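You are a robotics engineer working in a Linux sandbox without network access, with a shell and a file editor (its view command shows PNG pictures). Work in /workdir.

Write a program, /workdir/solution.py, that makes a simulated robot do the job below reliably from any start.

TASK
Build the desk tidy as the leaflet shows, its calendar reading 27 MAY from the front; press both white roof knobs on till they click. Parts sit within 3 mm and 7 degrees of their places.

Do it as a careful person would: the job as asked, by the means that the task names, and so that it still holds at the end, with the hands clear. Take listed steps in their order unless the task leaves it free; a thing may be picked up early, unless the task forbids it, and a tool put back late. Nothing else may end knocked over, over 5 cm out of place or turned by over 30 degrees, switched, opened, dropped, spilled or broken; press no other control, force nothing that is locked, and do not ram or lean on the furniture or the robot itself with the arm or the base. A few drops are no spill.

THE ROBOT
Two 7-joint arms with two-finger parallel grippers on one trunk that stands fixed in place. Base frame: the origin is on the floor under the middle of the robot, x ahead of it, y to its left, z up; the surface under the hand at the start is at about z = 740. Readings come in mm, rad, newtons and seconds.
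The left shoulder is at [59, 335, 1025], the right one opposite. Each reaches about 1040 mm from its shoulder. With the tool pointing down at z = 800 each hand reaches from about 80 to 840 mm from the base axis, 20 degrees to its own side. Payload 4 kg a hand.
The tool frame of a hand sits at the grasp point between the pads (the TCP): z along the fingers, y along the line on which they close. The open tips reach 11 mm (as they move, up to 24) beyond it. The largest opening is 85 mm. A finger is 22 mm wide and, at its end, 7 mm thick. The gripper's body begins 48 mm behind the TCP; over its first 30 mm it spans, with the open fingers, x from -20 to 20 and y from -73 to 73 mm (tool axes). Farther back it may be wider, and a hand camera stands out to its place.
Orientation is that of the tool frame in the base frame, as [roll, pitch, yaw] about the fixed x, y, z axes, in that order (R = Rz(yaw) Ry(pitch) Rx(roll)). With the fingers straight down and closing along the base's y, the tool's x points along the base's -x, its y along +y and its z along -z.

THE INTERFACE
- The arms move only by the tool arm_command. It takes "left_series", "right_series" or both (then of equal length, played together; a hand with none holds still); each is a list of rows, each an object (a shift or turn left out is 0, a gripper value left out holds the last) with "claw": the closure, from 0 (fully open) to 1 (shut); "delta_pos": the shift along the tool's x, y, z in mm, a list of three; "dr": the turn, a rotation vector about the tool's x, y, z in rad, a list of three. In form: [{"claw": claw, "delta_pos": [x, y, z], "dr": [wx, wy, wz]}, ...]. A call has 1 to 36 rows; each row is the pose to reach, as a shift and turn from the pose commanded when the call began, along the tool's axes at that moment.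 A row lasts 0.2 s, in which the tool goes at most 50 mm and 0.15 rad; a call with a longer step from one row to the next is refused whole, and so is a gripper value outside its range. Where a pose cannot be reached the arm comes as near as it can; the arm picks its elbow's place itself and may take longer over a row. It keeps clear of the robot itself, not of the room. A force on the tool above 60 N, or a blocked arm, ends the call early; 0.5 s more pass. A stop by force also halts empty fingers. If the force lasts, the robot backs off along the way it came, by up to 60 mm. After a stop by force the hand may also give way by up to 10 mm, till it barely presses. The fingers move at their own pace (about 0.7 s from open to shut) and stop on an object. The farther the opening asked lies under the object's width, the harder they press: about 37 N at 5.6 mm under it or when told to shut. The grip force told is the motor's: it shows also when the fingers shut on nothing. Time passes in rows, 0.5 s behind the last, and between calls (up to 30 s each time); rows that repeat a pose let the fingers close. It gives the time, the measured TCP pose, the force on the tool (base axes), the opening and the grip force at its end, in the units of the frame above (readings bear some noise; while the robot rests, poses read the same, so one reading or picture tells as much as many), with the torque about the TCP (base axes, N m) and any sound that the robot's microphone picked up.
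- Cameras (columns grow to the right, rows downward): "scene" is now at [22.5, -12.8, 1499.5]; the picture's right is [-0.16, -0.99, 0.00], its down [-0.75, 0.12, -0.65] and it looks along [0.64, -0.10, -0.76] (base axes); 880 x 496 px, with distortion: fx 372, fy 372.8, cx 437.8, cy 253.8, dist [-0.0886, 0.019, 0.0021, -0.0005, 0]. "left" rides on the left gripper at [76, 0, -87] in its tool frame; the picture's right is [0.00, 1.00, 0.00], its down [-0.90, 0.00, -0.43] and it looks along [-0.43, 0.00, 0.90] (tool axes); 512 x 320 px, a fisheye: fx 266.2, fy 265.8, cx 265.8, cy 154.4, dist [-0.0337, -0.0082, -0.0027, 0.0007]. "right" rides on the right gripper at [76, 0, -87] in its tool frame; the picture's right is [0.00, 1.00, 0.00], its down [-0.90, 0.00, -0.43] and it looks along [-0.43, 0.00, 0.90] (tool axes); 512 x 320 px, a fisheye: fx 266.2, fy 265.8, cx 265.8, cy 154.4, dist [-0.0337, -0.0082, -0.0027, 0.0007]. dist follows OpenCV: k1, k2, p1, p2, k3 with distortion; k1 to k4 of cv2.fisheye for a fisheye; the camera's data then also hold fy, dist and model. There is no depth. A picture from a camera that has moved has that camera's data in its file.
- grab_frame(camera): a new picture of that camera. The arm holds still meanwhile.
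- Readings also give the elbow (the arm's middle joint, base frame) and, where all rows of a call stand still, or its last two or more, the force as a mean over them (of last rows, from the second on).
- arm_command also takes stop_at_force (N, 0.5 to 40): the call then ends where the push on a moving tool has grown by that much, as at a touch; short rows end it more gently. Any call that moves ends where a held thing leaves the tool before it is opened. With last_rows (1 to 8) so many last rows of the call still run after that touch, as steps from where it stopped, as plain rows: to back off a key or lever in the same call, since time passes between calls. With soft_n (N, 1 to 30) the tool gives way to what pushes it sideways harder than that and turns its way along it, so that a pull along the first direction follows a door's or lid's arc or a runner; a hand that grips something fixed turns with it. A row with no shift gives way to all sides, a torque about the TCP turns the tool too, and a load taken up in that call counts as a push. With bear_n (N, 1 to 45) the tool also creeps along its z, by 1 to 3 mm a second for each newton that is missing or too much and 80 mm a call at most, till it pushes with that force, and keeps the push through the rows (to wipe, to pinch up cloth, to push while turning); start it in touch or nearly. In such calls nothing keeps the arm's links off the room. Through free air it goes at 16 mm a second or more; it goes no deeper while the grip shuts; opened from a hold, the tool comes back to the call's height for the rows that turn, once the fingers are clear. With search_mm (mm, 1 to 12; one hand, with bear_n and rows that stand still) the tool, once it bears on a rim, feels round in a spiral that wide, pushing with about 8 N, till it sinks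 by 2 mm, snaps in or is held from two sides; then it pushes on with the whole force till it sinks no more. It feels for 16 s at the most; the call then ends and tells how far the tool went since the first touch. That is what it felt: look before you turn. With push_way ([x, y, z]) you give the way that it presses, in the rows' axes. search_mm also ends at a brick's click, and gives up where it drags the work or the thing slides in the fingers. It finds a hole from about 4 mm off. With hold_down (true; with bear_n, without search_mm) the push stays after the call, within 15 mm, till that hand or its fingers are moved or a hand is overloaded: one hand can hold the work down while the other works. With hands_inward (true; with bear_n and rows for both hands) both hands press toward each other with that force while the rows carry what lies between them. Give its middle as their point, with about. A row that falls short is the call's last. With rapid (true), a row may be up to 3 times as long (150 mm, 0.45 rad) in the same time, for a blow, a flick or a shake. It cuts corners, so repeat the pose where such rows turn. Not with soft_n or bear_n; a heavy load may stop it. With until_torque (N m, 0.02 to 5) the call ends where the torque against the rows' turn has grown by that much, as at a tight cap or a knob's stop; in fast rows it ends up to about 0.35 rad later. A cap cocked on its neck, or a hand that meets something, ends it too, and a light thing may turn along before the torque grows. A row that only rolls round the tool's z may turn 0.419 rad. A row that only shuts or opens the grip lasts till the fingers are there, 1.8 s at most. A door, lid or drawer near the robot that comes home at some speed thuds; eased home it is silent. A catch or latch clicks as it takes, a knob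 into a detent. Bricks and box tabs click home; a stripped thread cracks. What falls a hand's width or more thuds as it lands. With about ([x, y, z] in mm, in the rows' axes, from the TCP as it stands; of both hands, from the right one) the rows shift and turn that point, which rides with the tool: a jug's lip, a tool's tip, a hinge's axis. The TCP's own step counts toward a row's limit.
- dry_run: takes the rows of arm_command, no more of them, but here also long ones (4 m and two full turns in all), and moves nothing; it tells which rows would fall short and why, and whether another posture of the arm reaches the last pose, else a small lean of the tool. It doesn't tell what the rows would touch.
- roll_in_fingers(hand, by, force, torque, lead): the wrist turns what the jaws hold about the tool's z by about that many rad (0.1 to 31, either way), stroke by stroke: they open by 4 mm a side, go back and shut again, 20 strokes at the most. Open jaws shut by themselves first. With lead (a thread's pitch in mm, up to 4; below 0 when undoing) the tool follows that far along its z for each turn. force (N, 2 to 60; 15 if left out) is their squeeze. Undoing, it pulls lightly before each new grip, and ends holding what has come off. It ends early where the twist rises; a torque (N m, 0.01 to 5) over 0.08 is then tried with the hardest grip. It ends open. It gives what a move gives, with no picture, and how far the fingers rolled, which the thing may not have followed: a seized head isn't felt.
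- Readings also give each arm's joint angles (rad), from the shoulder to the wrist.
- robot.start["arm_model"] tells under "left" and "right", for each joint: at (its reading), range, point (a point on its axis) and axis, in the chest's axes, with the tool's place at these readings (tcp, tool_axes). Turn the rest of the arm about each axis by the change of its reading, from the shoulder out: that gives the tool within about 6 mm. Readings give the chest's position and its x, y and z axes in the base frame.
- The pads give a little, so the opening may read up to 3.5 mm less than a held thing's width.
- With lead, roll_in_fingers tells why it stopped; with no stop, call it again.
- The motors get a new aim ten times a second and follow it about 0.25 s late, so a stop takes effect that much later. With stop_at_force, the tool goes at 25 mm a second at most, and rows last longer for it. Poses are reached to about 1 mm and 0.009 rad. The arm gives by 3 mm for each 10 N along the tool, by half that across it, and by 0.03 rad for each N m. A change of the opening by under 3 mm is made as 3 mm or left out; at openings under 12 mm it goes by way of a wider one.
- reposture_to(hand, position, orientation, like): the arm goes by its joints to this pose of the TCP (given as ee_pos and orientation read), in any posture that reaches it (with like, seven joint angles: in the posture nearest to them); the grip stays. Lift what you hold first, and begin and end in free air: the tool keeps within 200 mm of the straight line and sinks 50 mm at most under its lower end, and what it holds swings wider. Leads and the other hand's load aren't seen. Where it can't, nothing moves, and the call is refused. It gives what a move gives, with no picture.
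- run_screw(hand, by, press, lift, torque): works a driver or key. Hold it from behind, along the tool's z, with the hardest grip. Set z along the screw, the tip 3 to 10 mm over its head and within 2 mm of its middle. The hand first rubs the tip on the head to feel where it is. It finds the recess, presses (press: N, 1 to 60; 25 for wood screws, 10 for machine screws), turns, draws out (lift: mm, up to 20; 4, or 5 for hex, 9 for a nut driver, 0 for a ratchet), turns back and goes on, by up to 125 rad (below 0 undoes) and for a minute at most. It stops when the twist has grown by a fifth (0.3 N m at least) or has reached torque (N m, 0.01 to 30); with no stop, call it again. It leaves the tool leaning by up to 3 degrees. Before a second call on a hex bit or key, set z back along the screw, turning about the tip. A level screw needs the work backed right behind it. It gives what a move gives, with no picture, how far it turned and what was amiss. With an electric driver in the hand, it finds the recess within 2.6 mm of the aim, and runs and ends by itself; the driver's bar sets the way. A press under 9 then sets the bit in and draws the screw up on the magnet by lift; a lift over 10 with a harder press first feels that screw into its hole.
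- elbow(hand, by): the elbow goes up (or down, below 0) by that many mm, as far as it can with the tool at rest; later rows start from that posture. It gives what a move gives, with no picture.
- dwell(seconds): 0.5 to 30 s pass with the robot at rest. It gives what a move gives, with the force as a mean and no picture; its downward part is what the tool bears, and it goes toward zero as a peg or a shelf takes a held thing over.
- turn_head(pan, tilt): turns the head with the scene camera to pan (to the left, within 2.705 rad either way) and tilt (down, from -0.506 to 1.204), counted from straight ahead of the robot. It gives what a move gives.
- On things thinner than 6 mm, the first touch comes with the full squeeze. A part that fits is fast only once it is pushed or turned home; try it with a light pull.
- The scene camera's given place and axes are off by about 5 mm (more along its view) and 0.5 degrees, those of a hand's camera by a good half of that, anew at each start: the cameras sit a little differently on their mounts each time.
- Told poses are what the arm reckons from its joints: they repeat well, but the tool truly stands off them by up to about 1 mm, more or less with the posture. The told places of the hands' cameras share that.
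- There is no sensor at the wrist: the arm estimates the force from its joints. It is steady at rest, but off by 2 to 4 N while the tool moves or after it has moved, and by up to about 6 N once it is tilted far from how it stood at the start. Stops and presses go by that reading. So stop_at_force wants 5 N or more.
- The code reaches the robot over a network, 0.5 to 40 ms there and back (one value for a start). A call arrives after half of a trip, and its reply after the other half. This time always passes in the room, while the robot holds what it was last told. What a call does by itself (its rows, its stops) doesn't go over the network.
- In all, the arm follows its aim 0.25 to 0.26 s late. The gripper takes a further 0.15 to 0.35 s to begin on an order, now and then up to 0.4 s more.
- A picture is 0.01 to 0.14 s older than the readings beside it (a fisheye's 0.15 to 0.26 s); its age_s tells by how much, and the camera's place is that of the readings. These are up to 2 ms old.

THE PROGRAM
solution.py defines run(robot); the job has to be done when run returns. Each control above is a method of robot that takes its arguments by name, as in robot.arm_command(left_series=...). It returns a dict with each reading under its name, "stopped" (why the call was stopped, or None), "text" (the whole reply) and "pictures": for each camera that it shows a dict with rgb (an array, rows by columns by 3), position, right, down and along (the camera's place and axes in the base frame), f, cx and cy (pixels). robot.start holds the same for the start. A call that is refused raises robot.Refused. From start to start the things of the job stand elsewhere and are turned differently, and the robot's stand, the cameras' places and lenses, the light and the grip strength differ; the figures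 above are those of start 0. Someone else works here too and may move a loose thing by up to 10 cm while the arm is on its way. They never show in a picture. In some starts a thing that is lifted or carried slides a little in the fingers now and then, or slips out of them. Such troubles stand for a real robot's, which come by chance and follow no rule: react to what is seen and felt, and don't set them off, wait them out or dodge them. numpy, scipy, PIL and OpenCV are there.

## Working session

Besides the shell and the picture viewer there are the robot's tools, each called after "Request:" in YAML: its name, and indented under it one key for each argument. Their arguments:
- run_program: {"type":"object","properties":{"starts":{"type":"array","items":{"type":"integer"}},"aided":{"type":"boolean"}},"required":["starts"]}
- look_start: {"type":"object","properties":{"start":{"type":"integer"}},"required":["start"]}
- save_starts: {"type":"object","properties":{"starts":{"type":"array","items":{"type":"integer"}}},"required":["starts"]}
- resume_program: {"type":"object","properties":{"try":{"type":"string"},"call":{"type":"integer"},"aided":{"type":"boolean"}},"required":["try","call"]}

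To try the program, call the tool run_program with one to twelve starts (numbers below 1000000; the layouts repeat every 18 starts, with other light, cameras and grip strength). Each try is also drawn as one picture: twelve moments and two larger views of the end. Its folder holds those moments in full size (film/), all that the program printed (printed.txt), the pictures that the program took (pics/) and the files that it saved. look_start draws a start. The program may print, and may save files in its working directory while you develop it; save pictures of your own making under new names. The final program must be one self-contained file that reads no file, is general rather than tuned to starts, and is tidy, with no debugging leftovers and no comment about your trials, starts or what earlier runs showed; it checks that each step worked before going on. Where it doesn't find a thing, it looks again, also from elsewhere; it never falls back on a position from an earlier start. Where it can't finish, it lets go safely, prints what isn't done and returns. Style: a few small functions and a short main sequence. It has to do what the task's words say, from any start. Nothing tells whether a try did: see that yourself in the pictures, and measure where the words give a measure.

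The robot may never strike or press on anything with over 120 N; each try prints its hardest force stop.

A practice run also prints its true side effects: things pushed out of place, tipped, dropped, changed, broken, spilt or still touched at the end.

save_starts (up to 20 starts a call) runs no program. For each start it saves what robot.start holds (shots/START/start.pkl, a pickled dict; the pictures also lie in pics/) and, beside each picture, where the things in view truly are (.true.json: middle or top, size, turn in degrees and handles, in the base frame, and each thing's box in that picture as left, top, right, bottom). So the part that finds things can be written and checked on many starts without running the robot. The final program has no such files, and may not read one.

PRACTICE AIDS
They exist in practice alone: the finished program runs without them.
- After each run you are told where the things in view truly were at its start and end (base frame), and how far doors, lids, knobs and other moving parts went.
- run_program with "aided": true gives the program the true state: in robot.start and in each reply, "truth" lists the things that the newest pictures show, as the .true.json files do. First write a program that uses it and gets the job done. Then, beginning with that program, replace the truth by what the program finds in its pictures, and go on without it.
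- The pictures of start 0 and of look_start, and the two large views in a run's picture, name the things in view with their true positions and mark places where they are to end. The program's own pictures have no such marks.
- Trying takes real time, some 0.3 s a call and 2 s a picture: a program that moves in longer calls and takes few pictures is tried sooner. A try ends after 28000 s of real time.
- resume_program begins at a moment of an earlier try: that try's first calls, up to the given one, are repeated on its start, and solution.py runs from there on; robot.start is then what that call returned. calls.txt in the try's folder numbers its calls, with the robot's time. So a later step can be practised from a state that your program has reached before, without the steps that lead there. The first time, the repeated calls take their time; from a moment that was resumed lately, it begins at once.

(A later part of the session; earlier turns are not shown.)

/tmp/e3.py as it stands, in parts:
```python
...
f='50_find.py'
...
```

View /workdir/runs/035_start621/film.png

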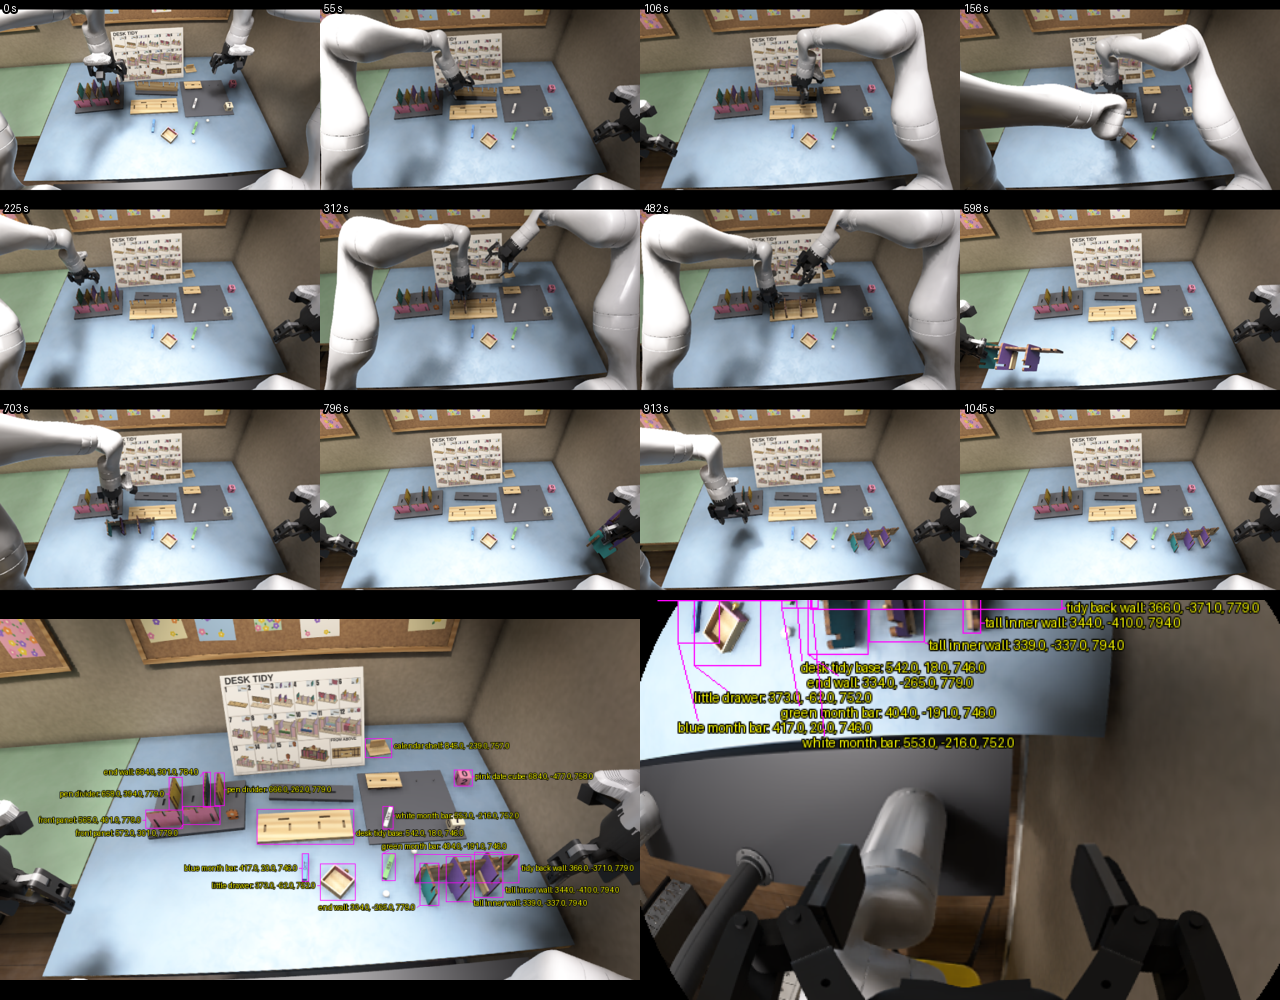

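```bash
cd /workdir/runs; ls 035_start610 035_start610/pics | head -30; ls 035_start621/pics | grep -c png; cat 035_start610/pics/002_left.json 2>/dev/null | head -c 600; sed -n 1,40p 035_start610/calls.txt | tr '\n' ';'; grep -h "mount\|tidy" 03[0-2]_start{502,520}/log.txt | head -12 | cut -c1-120
```

```text
035_start610:
calls.txt
film
film.png
pics
printed.txt
solution.py

035_start610/pics:
000_left.json
000_left.png
000_right.json
000_right.png
000_scene.json
000_scene.png
006_scene.json
006_scene.png
010_left.json
010_left.png
014_left.json
014_left.png
018_left.json
018_left.png
022_left.json
022_left.png
025_left.json
025_left.png
031_right.json
031_right.png
035_right.json
171
1 6.3 s reposture_to;2 13.3 s reposture_to;3 14.4 s turn_head;4 14.4 s grab_frame;5 41.5 s reposture_to;6 42.5 s dwell;7 42.5 s grab_frame;8 47.3 s reposture_to;9 48.3 s dwell;10 48.3 s grab_frame;11 53.2 s reposture_to;12 54.2 s dwell;13 54.2 s grab_frame;14 57.5 s reposture_to;15 58.5 s dwell;16 58.5 s grab_frame;17 62.3 s reposture_to;18 63.3 s dwell;19 63.3 s grab_frame;20 70.9 s reposture_to;21 77.3 s reposture_to;22 78.3 s dwell;23 78.3 s grab_frame;24 82.5 s reposture_to;25 83.5 s dwell;26 83.5 s grab_frame;27 87.9 s reposture_to;28 88.9 s dwell;29 88.9 s grab_frame;30 94.5 s reposture_to;31 95.5 s dwell;32 95.5 s grab_frame;33 102.2 s reposture_to;34 103.2 s dwell;35 103.2 s grab_frame;36 113.4 s reposture_to;37 114.6 s turn_head;38 114.6 s grab_frame;39 137.0 s reposture_to;40 138.1 s dwell;19@59 tidy 0.99 [1.] [451.94 224.15 753.01] 59.13
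19@59 tidy 0.80 [0.8] [451.91 224.11 753.02] -120.86
19@59 mount left 5 [ 1.43  0.53 -3.71 -0.11  0.38  0.09]
35@99 tidy 0.90 [0.9] [452.76 224.19 753.02] 58.88
35@99 tidy 0.74 [0.7] [452.74 224.2  753.02] -121.13
35@99 mount right 5 [ 1.07 -0.22 -2.77 -0.09 -0.25 -0.26]
58@140 tidy 0.89 [0.9] [452.11 224.41 752.17] 58.91
62@150 tidy 0.98 [1.] [452.09 225.   753.05] 59.00
72@160 tidy 0.96 [1.] [451.69 224.95 753.14] 58.96
89@194 tidy 0.93 [1.  0.9] [475.4   22.55 752.71] -91.12
111@225 tidy 0.85 [0.8 0.9] [475.76  22.74 752.41] -91.01
115@234 tidy 0.87 [0.9 0.9] [475.75  22.85 752.47] -91.00
```

```bash
cd /workdir/runs; awk '$2>455 && $2<600' 035_start621/calls.txt | awk '{printf "%s:%s:%s ", $1,$2,substr($4,1,4)}'; echo; ls 035_start621/pics/*.png | sed 's/.*\///; s/.png//' | sed -n 60,125p | tr '\n' ' '; cat 035_start621/pics/$(ls 035_start621/pics | grep json | sed -n 80p) | head -c 700
cat > /workdir/dev/sheet.py <<'E'
import sys,cv2,glob,numpy as np
d=sys.argv[1]; a,b=int(sys.argv[2]),int(sys.argv[3]); step=int(sys.argv[4]) if len(sys.argv)>4 else 1
fs=[f for f in sorted(glob.glob(f'/workdir/runs/{d}/pics/*.png'),key=lambda f:int(f.split('/')[-1].split('_')[0])) if a<=int(f.split('/')[-1].split('_')[0])<=b][::step][:12]
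ims=[cv2.putText(cv2.resize(cv2.imread(f),(512,320)),f.split('/')[-1][:-4],(5,20),0,.7,(0,0,255),2) for f in fs]
ims+=[ims[0]*0]*(-len(ims)%3)
cv2.imwrite('/tmp/a.png',np.vstack([np.hstack(ims[i:i+3]) for i in range(0,len(ims),3)]))
E
rm -f /tmp/a.png; python /workdir/dev/sheet.py 035_start610 6 62
```

```text
274:456.2:arm_ 275:457.9:arm_ 276:458.9:dwel 277:458.9:grab 278:460.1:dwel 279:460.1:grab 280:461.2:arm_ 281:462.7:arm_ 282:463.7:dwel 283:463.7:grab 284:464.9:dwel 285:464.9:grab 286:466.0:arm_ 287:467.4:arm_ 288:468.4:dwel 289:468.4:grab 290:469.6:dwel 291:469.6:grab 292:470.8:arm_ 293:472.3:arm_ 294:473.3:dwel 295:473.3:grab 296:474.5:dwel 297:474.5:grab 298:475.6:arm_ 299:477.2:arm_ 300:478.2:dwel 301:478.2:grab 302:479.4:dwel 303:479.4:grab 304:480.8:arm_ 305:482.4:arm_ 306:483.4:dwel 307:483.5:grab 308:484.7:dwel 309:484.7:grab 310:485.7:arm_ 311:487.1:arm_ 312:488.1:dwel 313:488.1:grab 314:489.3:dwel 315:489.3:grab 316:492.9:arm_ 317:499.2:repo 318:500.0:repo 319:501.0:dwel 320:501.0:grab 321:501.9:arm_ 322:502.9:dwel 323:502.9:grab 324:507.3:repo 325:508.3:turn 326:508.3:grab 327:516.7:repo 328:517.7:dwel 329:517.7:grab 330:518.6:arm_ 331:519.6:dwel 332:519.6:grab 333:523.9:repo 334:525.0:turn 335:525.0:grab 336:529.5:arm_ 337:536.0:repo 338:536.8:arm_ 339:538.1:repo 340:538.9:arm_ 341:540.4:repo 342:542.0:arm_ 343:544.1:repo 344:545.1:dwel 345:545.1:grab 346:549.5:repo 347:550.5:dwel 348:550.5:grab 349:552.4:repo 350:553.4:dwel 351:553.4:grab 352:558.6:repo 353:559.6:dwel 354:559.6:grab 355:568.0:repo 356:569.0:dwel 357:569.0:grab 358:577.0:repo 359:578.0:dwel 360:578.0:grab 361:580.1:arm_ 362:582.2:arm_ 363:583.5:arm_ 364:584.4:arm_ 365:585.3:arm_ 366:586.6:repo 367:588.7:repo 368:589.7:dwel 369:589.7:grab 370:590.7:arm_ 371:591.7:dwel 372:591.7:grab 373:596.7:repo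 374:597.7:turn 375:597.7:grab 
258_left 268_left 272_left 276_left 278_right 284_left 286_right 290_left 292_right 296_left 298_right 302_left 304_right 308_left 310_right 315_left 317_right 321_left 323_right 327_left 329_right 333_left 335_right 339_left 341_right 346_left 348_right 352_left 354_right 359_left 362_left 366_scene 369_left 372_left 375_scene 385_left 388_left 392_left 395_left 398_left 401_left 411_left 414_left 417_scene 420_left 423_left 426_scene 429_left 432_left 435_scene 441_left 449_left 452_left 456_left 459_left 462_left 465_left 468_left 471_left 475_left 478_left 481_left 484_left 487_left 492_right 501_right {"position": [595.4, -130.6, 1007.7], "right": [-0.9849, -0.173, -0.0006], "down": [-0.0824, 0.4658, 0.881], "along": [-0.1522, 0.8678, -0.473], "f": 266.2, "cx": 265.8, "cy": 154.4, "fy": 265.8, "dist": [-0.0337, -0.0082, -0.0027, 0.0007], "model": "fisheye", "age_s": 0.243}
```

View /tmp/a.png

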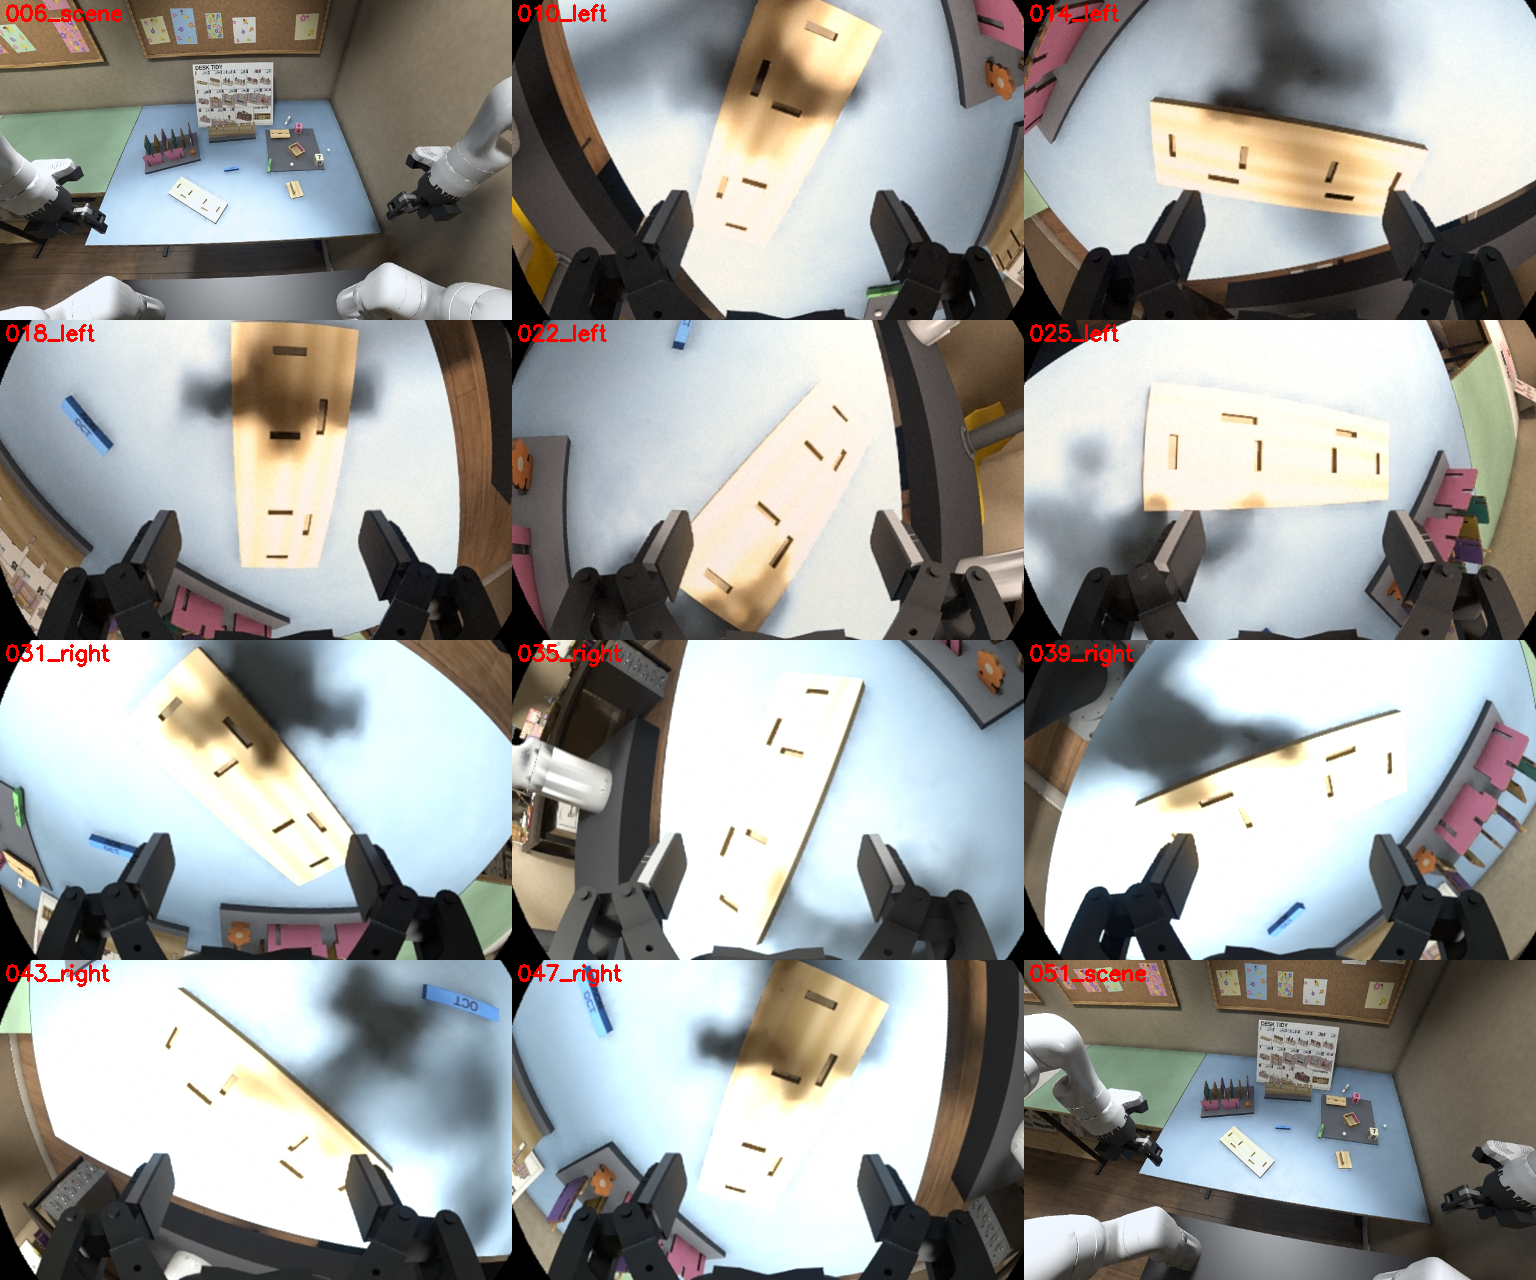

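```bash
cd /workdir/dev; wc -l src/*; cat src/20_vision.py; cat src/50_find.py
```

```text
   105 src/00_head.py
   226 src/10_shape.py
    59 src/15_kit.py
   169 src/17_parts.py
   414 src/20_vision.py
   155 src/30_arm.py
   201 src/40_desk.py
   369 src/50_find.py
   263 src/60_plan.py
   548 src/70_job.py
  2509 total
# ---------------------------------------------------------------- seeing

# Each colour as log(r / g) and log(b / g) off grey, and its least and greatest brightness over the table's.
COLOURS = {"table": (-0.13, 0.09, 0.3, 9), "blue": (-0.42, 0.38, 0, 9), "green": (-0.34, -0.38, 0, 9),
           "teal": (-0.76, -0.06, 0, 9), "pink": (0.43, 0.15, 0, 9), "purple": (0.25, 0.5, 0, 9),
           "wood": (0.15, -0.29, 0, 9), "cream": (0.08, -0.2, 0, 9), "yellow": (0.18, -0.75, 0, 9),
           "orange": (0.5, -0.55, 0, 9), "white": (0, -0.02, 0, 9), "paper": (0.02, -0.05, 0.55, 9),
           "dark": (-0.02, 0.03, 0, 0.85)}


class Camera(Body):
    """What a camera's views share: the small error of its mount, and how it shows grey and the table."""

    def __init__(self):
        super().__init__(None, np.eye(4))
        self.grey, self.bright, self.casts = np.zeros(2), 5.1, []


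def picture_pose(picture):
    u, _, vt = np.linalg.svd(np.c_[picture["right"], picture["down"], picture["along"]])
    return pose(picture["position"], u @ vt)


class View:
    """A picture with the camera's pose and lens, and the robot's hands and their loads that stand in it."""

    def __init__(self, picture, told, camera, hands=(), loads=()):
        self.told, self.camera, self.hands, self.loads = told, camera, hands, loads
        self.focal = np.array([picture["f"], picture.get("fy", picture["f"])])
        self.centre = np.array([picture["cx"], picture["cy"]])
        self.dist = np.asarray(picture.get("dist", np.zeros(5)), float)
        self.fisheye = picture.get("model") == "fisheye"
        self.rgb = cv2.GaussianBlur(picture["rgb"].astype(np.float32), (0, 0), 0.6)
        self.logs, self.maps = np.log(self.rgb + 4), {}
        self.top = np.log(np.maximum(np.percentile(self.rgb, 99.8, axis=(0, 1)), 0.8 * max(self.rgb.max(), 245)) + 4)
        self.balance()

    @property
    def T(self):
        return self.told @ self.camera.T

    @property
    def eye(self):
        return self.T[:3, 3]

    def seen_from(self, frame):
        """The same view with all poses given in another frame, for looking at the hands' loads."""
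        view = copy.copy(self)
        view.told, view.loads = inv(frame) @ self.told, ()
        view.hands = [Body(hand.shape, inv(frame) @ hand.T) for hand in self.hands]
        return view

    def lens(self, q):
        """Pixels of points in the camera's own frame."""
        xy, z, k = q[..., :2], q[..., 2:], self.dist
        if self.fisheye:
            r = np.linalg.norm(xy, axis=-1, keepdims=True) + 1e-9
            t = np.minimum(np.arctan2(r, z), 1.4)
            xy = xy / r * t * np.polyval([*k[3::-1], 1], t * t)
        else:
            xy = np.clip(xy / np.maximum(z, 1e-3), -2, 2)
            r2 = (xy ** 2).sum(-1, keepdims=True)
            xy = xy * (np.polyval([k[4], k[1], k[0], 1], r2) + 2 * xy @ k[[3, 2], None]) + r2 * k[[3, 2]]
        return xy * self.focal + self.centre

    def pixels(self, points):
        return self.lens(put(inv(self.T), points))

    def slope(self, points):
        """Pixels per mm along the base's axes, as (n, 2, 3)."""
        uv = self.pixels(points[..., None, :] + np.r_[AXES, -AXES] / 2)
        return np.swapaxes(uv[..., :3, :] - uv[..., 3:, :], -1, -2)

    def sees(self, points, bodies=()):
        uv = self.pixels(points)
        ok = (uv > 4).all(1) & (uv < np.array(self.rgb.shape[1::-1]) - 5).all(1)
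        if self.fisheye:
            ok &= np.linalg.norm(uv - self.centre, axis=1) < 245
        for body in [*self.hands, *self.loads, *bodies]:
            ok[ok] = ~body.hides(points[ok], self.eye)
        return ok

    def sample(self, uv, image=None):
        return cv2.remap(self.rgb if image is None else image, np.ascontiguousarray(uv, np.float32), None,
                         cv2.INTER_LINEAR, borderMode=cv2.BORDER_REPLICATE)

    def balance(self):
        """Learns the camera's colour cast from the bluer part of the table, where it is not overexposed."""
        spots = np.mgrid[340:800:10, -350:400:10, TABLE_TOP:TABLE_TOP + 1].reshape(3, -1).T
        logs = self.sample(self.pixels(spots)[None], self.logs)[0][self.sees(spots)]
        blue, sound = logs[:, 2] - logs[:, 0], (logs < self.top - 0.05).all(1)
        if sound.sum() > 50:
            r, g, b = np.median(logs[sound & (blue >= np.percentile(blue[sound], 60))], axis=0)
            self.camera.casts.append([r - g + 0.15, b - g - 0.11, np.median(logs[blue >= np.percentile(blue, 60)])])
            cast = np.median(self.camera.casts, axis=0)
            self.camera.grey, self.camera.bright = cast[:2], cast[2]

    def above_surroundings(self, level):
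        around = cv2.medianBlur(np.clip(100 * level, 0, 255).astype(np.uint8), 91 if self.fisheye else 21)
        return level - around / np.float32(100)

    @cached_property
    def glow(self):
        """How much brighter each pixel is than its surroundings."""
        return self.above_surroundings(self.logs[..., 0] - 3.1)

    @cached_property
    def warmth(self):
        """How much redder and brighter each pixel is than its surroundings; shadows hardly change that."""
        return self.above_surroundings(1.2 * self.logs[..., 0] - self.logs[..., 2])

    def shadowless(self):
        """The same view with its edges taken from the warmth, weighted so that blur does not shift them."""
        view, blue = copy.copy(self), self.rgb[..., 2] + 4
        shade = 100 + 150 * np.expm1(self.warmth) * blue / cv2.GaussianBlur(blue, (0, 0), 5)
        view.rgb, view.maps = np.dstack([shade] * 3), {"white": self.likeness("white")}
        return view

    def likeness(self, colour):
        """For each pixel, how well it shows the colour, from 0 to 1."""
        if colour not in self.maps:
            *hue, least, most = COLOURS[colour]
            tint = np.insert(hue + self.camera.grey, 1, 0)
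            top = self.top + (0 if colour in ("wood", "cream") else 9)
            k = (tint - top).argmin()
            hue, seen = (logs[..., [0, 2]] - logs[..., [1]] - self.camera.grey
                         for logs in (np.minimum(self.logs[..., [k]] + tint - tint[k], top), self.logs))
            size = np.linalg.norm(hue, axis=-1, keepdims=True) + 1e-6
            depth = np.clip((seen * hue).sum(-1, keepdims=True) / size ** 2, 0.7, 1.4)
            like = np.exp(-((seen - depth * hue) ** 2 / (0.085 + 0.1 * size) ** 2).sum(-1))
            like *= np.clip((top[k] - self.logs[..., k]) / 0.06, 0, 1)
            light = np.exp(self.logs.mean(-1) - self.camera.bright)
            like *= (light > least) & (light < most)
            if colour == "white":
                like *= np.clip((self.glow - 0.03) / 0.12, 0, 1)
                tint = np.exp(-((seen @ [0.8, 0.6]) / 0.15) ** 2) * np.clip((0.45 - seen @ [0.6, -0.8]) / 0.15, 0, 1)
                like = np.maximum(like, 0.8 * tint * np.clip((self.warmth - 0.08) / 0.15, 0, 1))
            if colour == "wood" and not self.fisheye:
                lines = cv2.morphologyEx(self.rgb[..., 2], cv2.MORPH_BLACKHAT, np.ones((9, 9))) > 40
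                glare = np.clip((self.logs - self.top + 0.06) / 0.04, 0, 1).min(-1)
                like = np.maximum(like, 0.6 * glare * ndimage.maximum_filter(lines, 21))
            self.maps[colour] = like.astype(np.float32)
        return self.maps[colour]

    def cover(self, bodies, rim=0.0, colours=None):
        """The pixels that the bodies cover, or only their boxes of some colours."""
        mask = np.zeros(self.rgb.shape[:2], np.float32)
        for body in bodies:
            for box, colour in zip(body.shape.boxes + np.tile([-rim, rim], 3), body.shape.colours):
                q = put(inv(self.T) @ body.T, np.vstack([p for p, _ in box_lines(box, 50)]))
                q = q[q[:, 2] > 0.2 * np.linalg.norm(q, axis=1)]
                if len(q) and (colours is None or colour in colours):
                    cv2.fillConvexPoly(mask, cv2.convexHull(self.lens(q).round().astype(np.int32)), 1)
        return mask

    def unexplained(self, colour, known):
        """For each pixel, how well it shows the colour where none of the known bodies accounts for that.

        The plywood edges of any of them pass for orange, and the grey holders for a dim white.
        """
        gaps = {c: np.hypot(*np.subtract(hue, COLOURS[colour])[:2]) for c, hue in COLOURS.items()}
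        alike = {c for c in COLOURS if colour == "orange" or gaps[c] < 0.33}
        covered = self.cover(known, 1.5 if self.fisheye else 5, alike - {"table", "dark"})
        if colour == "white":
            covered = np.maximum(covered, self.cover(known, 8, ["dark"]) * (self.glow < 0.2))
        return np.minimum(2 * self.likeness(colour), 1) * (1 - covered) * (1 - self.cover(known, 20, ["paper"]))

    def grain(self, blur):
        """Edge strength and direction about each pixel, as a vector at twice the edge's angle."""
        if blur not in self.maps:
            gx, gy = (cv2.Sobel(self.rgb, cv2.CV_32F, i, 1 - i) / 4 for i in (1, 0))
            twice = np.dstack([(gy * gy - gx * gx).sum(-1), -2 * (gx * gy).sum(-1)])
            floor = (10 + 0.1 * self.rgb.mean(-1, keepdims=True)) ** 2
            twice /= np.linalg.norm(twice, axis=-1, keepdims=True) + floor
            self.maps[blur] = cv2.GaussianBlur(twice, (0, 0), blur)
        return self.maps[blur]

    def edge_points(self, body, bodies):
        """The body's edge points that are in sight, in its own frame."""
        edges = body.shape.outline(put(inv(body.T), self.eye))
        return edges[self.sees(put(body.T, edges[:, :3]), bodies)]

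    def face_points(self, body, bodies):
        """The body's surface points that face the camera in plain sight, and their colours."""
        faces, colours = body.shape.faces
        points, normals = put(body.T, faces[:, :3]), faces[:, 3:] @ body.T[:3, :3].T
        ok = ((self.eye - points) * normals).sum(1) > 0.3 * np.linalg.norm(self.eye - points, axis=1)
        ok[ok] = self.sees(points[ok], bodies)
        return points[ok], colours[ok]

    def traces(self, T, edges):
        """Edge points in the base frame, with their slopes and their directions in the picture."""
        points = put(T, edges[:, :3])
        slope = self.slope(points)
        tangent = np.einsum("nij,nj->ni", slope, edges[:, 3:] @ T[:3, :3].T)
        return points, slope, tangent / (np.linalg.norm(tangent, axis=1, keepdims=True) + 1e-9)

    def nearest_edges(self, uv, tangent, reach):
        """Offsets across each edge point to the likeliest picture edge, and their strength (0 to 1)."""
        t = np.arange(-reach - 1.5, reach + 1.6, 0.5)
        line = uv[:, None] + t[:, None] * (tangent[:, ::-1] * [-1, 1])[:, None]
        profile = sum(self.sample(line + s * tangent[:, None]) for s in (-1.5, -0.5, 0.5, 1.5)) / 4
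        step = np.linalg.norm(profile[:, 3:] - profile[:, :-3], axis=2)
        t = t[1:-2] + 0.25
        a, b, c = step[:, :-2], step[:, 1:-1], step[:, 2:]
        floor = 4 + 0.04 * profile.mean((1, 2))[:, None]
        strength = np.where((b > a) & (b >= c) & (b > floor), b / (b + 3 * floor), 0)
        best = (strength * np.exp(-(t[1:-1] / reach) ** 2)).argmax(1)
        a, b, c, strength = (v[np.arange(len(uv)), best] for v in (a, b, c, strength))
        return t[1:-1][best] + 0.25 * (a - c) / np.minimum(a - 2 * b + c, -1e-6), strength


def motion_terms(across, points, T):
    """Pixels per shift and turn of the frame T, along its own axes."""
    g = across @ T[:3, :3]
    return np.c_[g, np.cross(put(inv(T), points), g)]


def fit(views, bodies, free, others=(), reaches=(5, 4, 3, 2, 1.5, 1.5)):
    """Moves bodies and camera mounts till the models' edges lie on those in the pictures.

    free maps each of them to its leeway (three shifts, three turns); others only hide things.
    Returns for each body which of its edge points in sight lie on a picture edge.
    """
    index = {thing: slice(6 * i, 6 * i + 6) for i, thing in enumerate(free)}
    first = {thing: thing.local for thing in free}
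    prior = 1 / np.concatenate([np.broadcast_to(s, 6) for s in free.values()]) ** 2
    for k, reach in enumerate(reaches):
        if k % 3 == 0:
            shown = {(v, b): v.edge_points(b, [*bodies, *others]) for v in views for b in bodies}
        A, y, strengths, agree = [np.zeros((0, len(prior)))], [[]], [[]], {b: [[]] for b in bodies}
        for (view, body), edges in shown.items():
            if len(edges):
                points, slope, tangent = view.traces(body.T, edges)
                offset, strength = view.nearest_edges(view.pixels(points), tangent, reach)
                across = np.einsum("ni,nij->nj", tangent[:, ::-1] * [-1, 1], slope)
                rows = np.zeros((len(points), len(prior)))
                for thing in {body, body.parent} & set(free):
                    rows[:, index[thing]] = motion_terms(across, points, thing.T)
                if view.camera in free:
                    rows[:, index[view.camera]] = -motion_terms(across, points, view.T)
                A.append(rows)
                y.append(offset)
                strengths.append(strength)
                agree[body].append((strength > 0) & (np.abs(offset) < 0.8))
        A, y, strengths = np.vstack(A), np.concatenate(y), np.concatenate(strengths)
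        drift = np.concatenate([twist(inv(first[thing]) @ thing.local) for thing in free])
        step = np.zeros(len(prior))
        for scale in (reach, reach / 2, reach / 4, reach / 4):
            w = 4 * strengths / (1 + ((y - A @ step) / scale) ** 2) ** 2
            step = np.linalg.solve(A.T * w @ A + np.diag(prior), A.T @ (w * y) - prior * drift)
        for thing, i in index.items():
            thing.local = thing.local @ pose(step[i][:3], step[i][3:])
    return [np.concatenate(agree[body]) for body in bodies]


def share(agreements):
    """The share of edge points that lie on a picture edge; a handful of points counts for little."""
    points = np.concatenate(agreements)
    return points.sum() / max(len(points), 12)


def match(view, bodies, shifts=np.zeros((1, 3)), others=(), blur=1.0):
    """How well the bodies, shifted by each of the shifts, agree with the picture's colours and edges."""
    def under(points, slope, image):
        return view.sample(view.pixels(points)[:, None] + np.swapaxes(slope @ shifts.T, 1, 2), image)

    hues, lines = [np.zeros((2, len(shifts)))], [np.zeros((4, len(shifts)))]
    for body in bodies:
        points, colours = view.face_points(body, [*bodies, *others])
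        for colour in set(colours):
            some = points[colours == colour][::1 + len(points) // 100]
            hues.append(under(some, view.slope(some), view.likeness(colour)))
        edges = view.edge_points(body, [*bodies, *others])
< truncated lines 287-498 >
... more at the end, as the leaflet's print may have been taken for it.
    """
    table, rack, wall = desk.table, desk.rack, desk.parts["back wall"]
    for body in desk.things():
        body.local = None
    table.T = search(view, [table], [pose([x, y, TABLE_TOP]) for x in (570, 650, 730) for y in (-80, 0, 80)], 44)[0][1]
    fit([view], [table], {table: [20, 20, 0.1, 1e-4, 1e-4, 0.01], desk.head: [4, 4, 6, 0.008, 0.008, 0.008]})
    racked = [Body(desk.parts[name].shape, T, rack) for name, T in RACKED.items()]
    load = Shape([(-120, 110, -92, 38, 0, 70, colour) for colour in ("teal", "purple", "yellow", "pink")])
    if not (spot_anew(desk, view, ([desk.mat], 0, range(-12, 13, 3), None))
            and spot_anew(desk, view, ([rack, *racked], 12, range(-135, -44, 5), load))):
        return False
    for name, body in zip(RACKED, racked):
        desk.parts[name].T = desk.parts[name].home = body.T
    base = [desk.base], 13, range(0, 180, 4), None
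    if not spot_anew(desk, view, ([wall, Body(STAND, np.eye(4), wall)], 12, range(-130, -50, 4), None), base):
        return False
    desk.stand.T = wall.home = wall.T
    find_leaflet(desk, view)
    return spot_anew(desk, view, base, missed=missed)


def headings_for(shape):
    return [0] if shape is KNOB else range(0, 90 if np.ptp(shape.size) == 0 else 360, 10)


def find_loose(desk, view):
    """Finds the parts that lie about, plain colours before those that could be mistaken."""
    loose = [part for part in desk.parts.values() if part.home is None and not part.placed]
    for part in loose:
        part.local = None
    loose.sort(key=lambda p: (p.shape.colours[-1] not in ("pink", "green", "blue"), -p.shape.size[:2].prod()))
    for part in loose:
        found = spot(desk, view, [part], part.shape.rests[0], headings_for(part.shape), 4)
        if found and found[0][0] > 0.02:
            polish(desk, view, [part], found[0][1])


Fitted = namedtuple("Fitted", "edges least count hue T")


def refine(views, shape, T, pivot, leeway, others=()):
    """Fits a shape to the views from pose T, moving it about a pivot; gives its mean and least share of edges."""
    pivot = Body(None, pivot)
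    model = Body(shape, inv(pivot.T) @ T, pivot)
    leeway = leeway[:3] + [1e-4] * 3 if shape is KNOB else leeway
    fit(views, [model], {pivot: leeway}, others, (6, 5, 4, 3, 2, 2, 1.5, 1.5))
    points = [fit([view], [model], {pivot: STILL}, others, (1.5,)) for view in views]
    shares, count = [share(p) for p in points], sum(len(p[0]) for p in points)
    return Fitted(np.mean(shares), min(shares), count, hue_share(views, model, others), model.T)


def bedded(desk, shape, T):
    """The pose nearest to T in which a shape lies flat on the table or the mat."""
    rest, middle = max(shape.rests, key=lambda R: R[2, :3] @ T[2, :3]), put(T, shape.middle)
    M = T @ inv(rest)
    flat = spin(Z, np.arctan2(M[1, 0] - M[0, 1], M[0, 0] + M[1, 1])) @ rest
    return pose([*(middle - put(flat, shape.middle))[:2], desk.floor(middle)]) @ flat


def settle(desk, views, part, guesses):
    """Fits a part to the views from each guess, resting firmly if it may; keeps the best pose if it is a good one."""
    def fits(T):
        racked, found = part.is_racked(T), []
        firm, lean = (raised(T, part.home[2, 3] - T[2, 3]), 0.04) if racked else (bedded(desk, shape, T), 0.001)
        for U, leeway, bonus in ((T, [5, 5, 5, 0.04, 0.04, 0.1], 0),
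                                 (firm, [5, 5, 0.1, lean, lean, 0.1], 0.08 + 0.1 * (shape is KNOB))):
            if misfit(U, T) < 20:
                result = refine(views, shape, U, pose(put(U, shape.middle)), leeway, desk.things(part))
                sound = put(result.T, shape.hull)[:, 2].min() > TABLE_TOP - 2.5
                found.append((sound * (result.edges + bonus) * result.count ** 0.4 * (result.hue + 0.6), result))
        return found

    def best_of(poses, *rivals):
        return max([*rivals, *(pair for T in poses for pair in fits(T))], key=lambda pair: pair[0])

    shape = part.shape
    if shape is KNOB:
        views, guesses = [view.shadowless() for view in views], [pose(T[:3, 3], Z * heading(T)) for T in guesses]
    best = best_of(guesses)
    if 0.35 * (shape is not KNOB) < best[1].edges < 0.8:
        best = best_of([best[1].T @ pose(4 * kick) for kick in np.r_[AXES, -AXES]], best)
    if best[1].edges > 0.35 and not part.is_racked(best[1].T):
        best = best_of([best[1].T @ S for S in shape.flips[0]], best)
    merit, (edges, least, _, hue, T) = best
    NOTE("settle", part.name, edges, least, hue, put(T, shape.middle), T[2, :3])
    if not merit or least < 0.25 or edges + np.clip(2 * hue, 0.35 * (shape in (DRAWER, SHELF, ROOF)), 0.5) < 1.05:
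        return False
    twins = [T, *(T @ S for S in shape.flips[1] if not part.prints)]
    part.parent, part.local = None, max(twins, key=lambda U: U[2, 2] > -0.1)
    return True


def read_prints(desk, views, part):
    """Turns a bar's or a cube's pose to the one that its printed faces show, if they are clear; tells if they are."""
    ways = CUBE_WAYS if np.ptp(part.shape.size) == 0 else BAR_WAYS
    scores = [legibility(views, Body(part.shape, part.T @ S), part.prints, desk.things(part)) for S in ways]
    second, best = np.sort(scores)[-2:]
    NOTE("prints", part.name, best, second, np.argmax(scores))
    if best < max(second + 0.25, 0.3):
        return False
    part.T = part.T @ ways[np.argmax(scores)]
    return True


def recognise(desk, views, part):
    """Measures a part that is in the views near where it is believed to be."""
    wobble = [0] if part.shape is KNOB else range(-6, 7, 3) if part.racked else range(-18, 19, 6)
    flips = [S for S in part.shape.flips[0] if S[2, 2] > 0 and not part.racked]
    starts = [turned(part.T @ S, a * DEG, part.shape.middle) for S in [np.eye(4), *flips] for a in wobble]
    newest = [view.shadowless() if part.shape is KNOB else view for view in views[:2]]
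    return settle(desk, views, part, [search(view, [part], starts, 24, desk.things(part))[0][1] for view in newest])


def handiest(desk, point):
    """The arm to look at a point with."""
    return min(desk.arms, key=lambda arm: np.linalg.norm((point - arm.shoulder)[:2]) + 80 * (arm.aim is arm.rest))


def looks_at(desk, arm, body, distance, variety=1.0):
    """Takes the hand to one viewpoint of a body after another, passing over those that it cannot get to."""
    for T in itertools.islice(desk.viewpoints(arm, body, distance, variety), 7):
        if desk.reaches(arm, T):
            yield T


def views_of(desk, body, distance, count):
    """Pictures of a body, or of a point, from well different sides."""
    body = body if isinstance(body, Body) else Body(KNOB, pose(body))
    arm = handiest(desk, body.middle)
    for _ in itertools.islice(looks_at(desk, arm, body, distance, 1.5), count):
        yield desk.look(arm)


def lookouts(desk, near):
    """Ever wider views of the table: about a point, from the head, then all over with the hands."""
    if near is not None:
        yield from views_of(desk, np.r_[near[:2], TABLE_TOP + 30], 290, 2)
    yield overview(desk)
    for y, x in itertools.product((-450, -230, 0, 230, 450), (-280, -70, 140)):
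        yield from views_of(desk, put(desk.table.T, [x, y, 30]), 300, 1)


def sightings(desk, part, view, known):
    """The places where a view shows something like a missing part, as (score, place), best first."""
    like = np.max([view.unexplained(colour, known) for colour in set(part.shape.faces[1])], axis=0)
    return blobs(view, like, part.shape, raised(part.shape.rests[0], TABLE_TOP + 3), desk.table)


def most_promising(part, sighted, visited, known):
    """The place that shows best, on the whole, in those of the (view, sightings) that take it in, as (score, place)."""
    def is_at(place):
        return np.linalg.norm((places - place)[:, :2], axis=1) < 30

    places = np.array([place for _, peaks in sighted for _, place in peaks[:6]]).reshape(-1, 3)
    scores = np.array([np.max([np.zeros(len(places)), *(score * is_at(place) for score, place in peaks)], 0)
                       for _, peaks in sighted])
    in_sight = (scores > 0) | [view.sees(places, known) for view, _ in sighted]
    promise = scores.sum(0) / (in_sight.sum(0) + 1) / 2 ** sum(map(is_at, visited))
    if part.lost_at is not None:
        promise *= 1 + np.exp(-((places - part.lost_at)[:, :2] ** 2).sum(1) / 130 ** 2)
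    return max(zip(promise, places), key=lambda pair: pair[0], default=(0, None))


def close_look(desk, part, place, known, sighted):
    """Measures a part that lies anyhow near a place, and adds to the sightings; gives the views if it is there."""
    views = []
    for view in views_of(desk, place + 15 * Z, 170 + min(part.shape.size.max(), 140) / 1.5, 4):
        views.append(view)
        sighted.append((view, sightings(desk, part, view, known)))
        guesses = locate(views, part.shape, place, desk.table, known, len(sighted))
        if not guesses:
            return None
        if len(views) > 2 and settle(desk, views, part, guesses):
            return views


def rummage(desk, part, views):
    """Looks for a part that is not where it was, and measures it however it lies; gives the views of it.

    After each wide view the most promising place is looked at closely: a plain one at once, faint ones last.
    A wooden part does not stand out from the base, so if it was lost over that, it is sought there by its edges.
    """
    part.parent, part.local, sighted, visited = None, None, [], []
    known = [body for body in desk.things(part) if body.shape is not KNOB or part.shape is KNOB]
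    under = np.r_[part.lost_at[:2], TABLE_TOP + 6] if part.lost_at is not None else None
    on_base = "wood" in part.shape.colours and under is not None and desk.base.is_near(under, 30)
    for count, wide in enumerate(itertools.chain(views, lookouts(desk, part.lost_at), [None] * 10)):
        sighted += [(wide, sightings(desk, part, wide, known))] if wide else []
        promise, place = most_promising(part, sighted, visited, known)
        NOTE("promise", promise, place)
        found = None
        if promise > (0.1 if wide else 0):
            visited.append(place)
            found = close_look(desk, part, place, known, sighted)
        if not found and on_base and count == 3:
            found = close_look(desk, part, under, [body for body in known if body is not desk.base], [])
        if found:
            return found
    raise Trouble(f"the {part.name} is not to be found")


def find(desk, part):
    """Measures where and how a part lies, looking further afield if need be; gives the views of it.

    Another part that was believed to lie in that very spot counts as not found.
    """
    views, seen = [], False
    if part.local is not None:
        arm, part.lost_at = handiest(desk, part.middle), part.middle
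        for _ in itertools.islice(looks_at(desk, arm, part, 160 + part.shape.size.max() / 2), 2):
            views = desk.stereo(arm) + views
            seen = recognise(desk, views, part)
            if seen or hue_share(views, part, desk.things(part)) < 0.1:
                break
    views = views if seen else rummage(desk, part, views[:1])
    for other in desk.things(part, *desk.tidy()):
        if isinstance(other, Part) and part.is_near(other.middle, 3):
            other.local = None
    more = views_of(desk, part, 170, 4)
    while part.prints and not read_prints(desk, views, part):
        views = [next(more, None), *views]
        if not views[0]:
            raise Mishap("its faces cannot be read")
    return views


def measure_tidy(desk, views, camera=None):
    """Fits the base with its parts, or with a camera's mount, to the views; gives the share of edges that agree."""
    tidy = desk.tidy()
    for part in tidy[1:]:
        part.local = part.seat
    free = {desk.base: LEVEL, camera: MOUNT} if camera else {desk.base: [4, 4, 0.5, 0.002, 0.002, 0.04]}
    others = desk.things(*tidy)
    fit(views, tidy, free, others, (10, 8, 6, 5, 4, 3) if camera else (5, 4, 3))
    edges = fit(views, tidy, {**free, **{part: [0.15] * 3 + [0.003] * 3 for part in tidy[1:]}}, others, (2, 1.5, 1.5))
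    NOTE("tidy", share(edges), np.round([share([e]) for e in edges], 1), desk.base.T[:3, 3], heading(desk.base.T) / DEG)
    return share(edges)


def search_tidy(desk, view, T):
    """The pose near T at which the tidy best suits a view."""
    tidy = desk.tidy()
    return search(view, tidy, [turned(T, a * DEG) for a in range(-6, 7, 2)], 24, desk.things(*tidy))[0][1]


def follow_tidy(desk, views):
    """Measures the tidy, which may have been nudged; tells whether it shows in the views."""
    before = desk.base.T
    results = [(measure_tidy(desk, views), desk.base.T)]
    if results[0][0] > 0.72:
        return True
    for T in search_tidy(desk, views[0], before), *(before @ pose(6 * way) for way in (X, -X, Y, -Y)):
        desk.base.T = T
        results.append((measure_tidy(desk, views) - 0.03, desk.base.T))
    edges, T = max(results, key=lambda r: r[0])
    desk.base.T = T if edges > 0.5 else before
    return edges > 0.5 and measure_tidy(desk, views) > 0.5


def calibrate(desk, arm):
    """Measures the base, either way round, and how a hand's camera sits on its mount; tells whether the base showed."""
    tour = sorted(itertools.islice(desk.viewpoints(arm, desk.base, 240, 4), 5), key=lambda T: arm.posture(T)[6])
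    views, results = [desk.look(arm) for T in tour if desk.reaches(arm, T)], []
    if len(views) < 3:
        return False
    for T in desk.base.T, turned(desk.base.T, np.pi):
        arm.camera.local = np.eye(4)
        desk.base.T = search_tidy(desk, views[0], T)
        results.append((measure_tidy(desk, views, arm.camera), desk.base.T, arm.camera.local))
    edges, desk.base.T, arm.camera.local = max(results, key=lambda r: r[0])
    NOTE("mount", arm.name, len(views), twist(arm.camera.T) / [1, 1, 1, DEG, DEG, DEG])
    return edges > 0.6


def correct_survey(desk, shift):
    """Shifts all that only the head's camera has seen by the error that it made on the base."""
    if np.linalg.norm(shift) < 25:
        desk.head.local = desk.head.local @ pose(shift @ desk.head_turn)
        for body in [desk.table, *desk.things(desk.base)]:
            body.T = pose(shift) @ body.T


def check_tidy(desk, views):
    """Measures the tidy in the views, or else finds out where it has gone."""
    if not follow_tidy(desk, views):
        spot_tidy(desk)
        raise Mishap("the tidy is no longer where it was")


def spot_tidy(desk):
    """Finds the tidy anew, roughly, with the head's camera."""
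    view, tidy = overview(desk), desk.tidy()
    starts = [pose([x, y, 0]) @ turned(desk.base.T, a * DEG)
              for x in (-70, 0, 70) for y in (-70, 0, 70) for a in range(-40, 41, 8)]
    polish(desk, view, tidy, search(view, tidy, starts, 36, desk.things(*tidy))[0][1])
```

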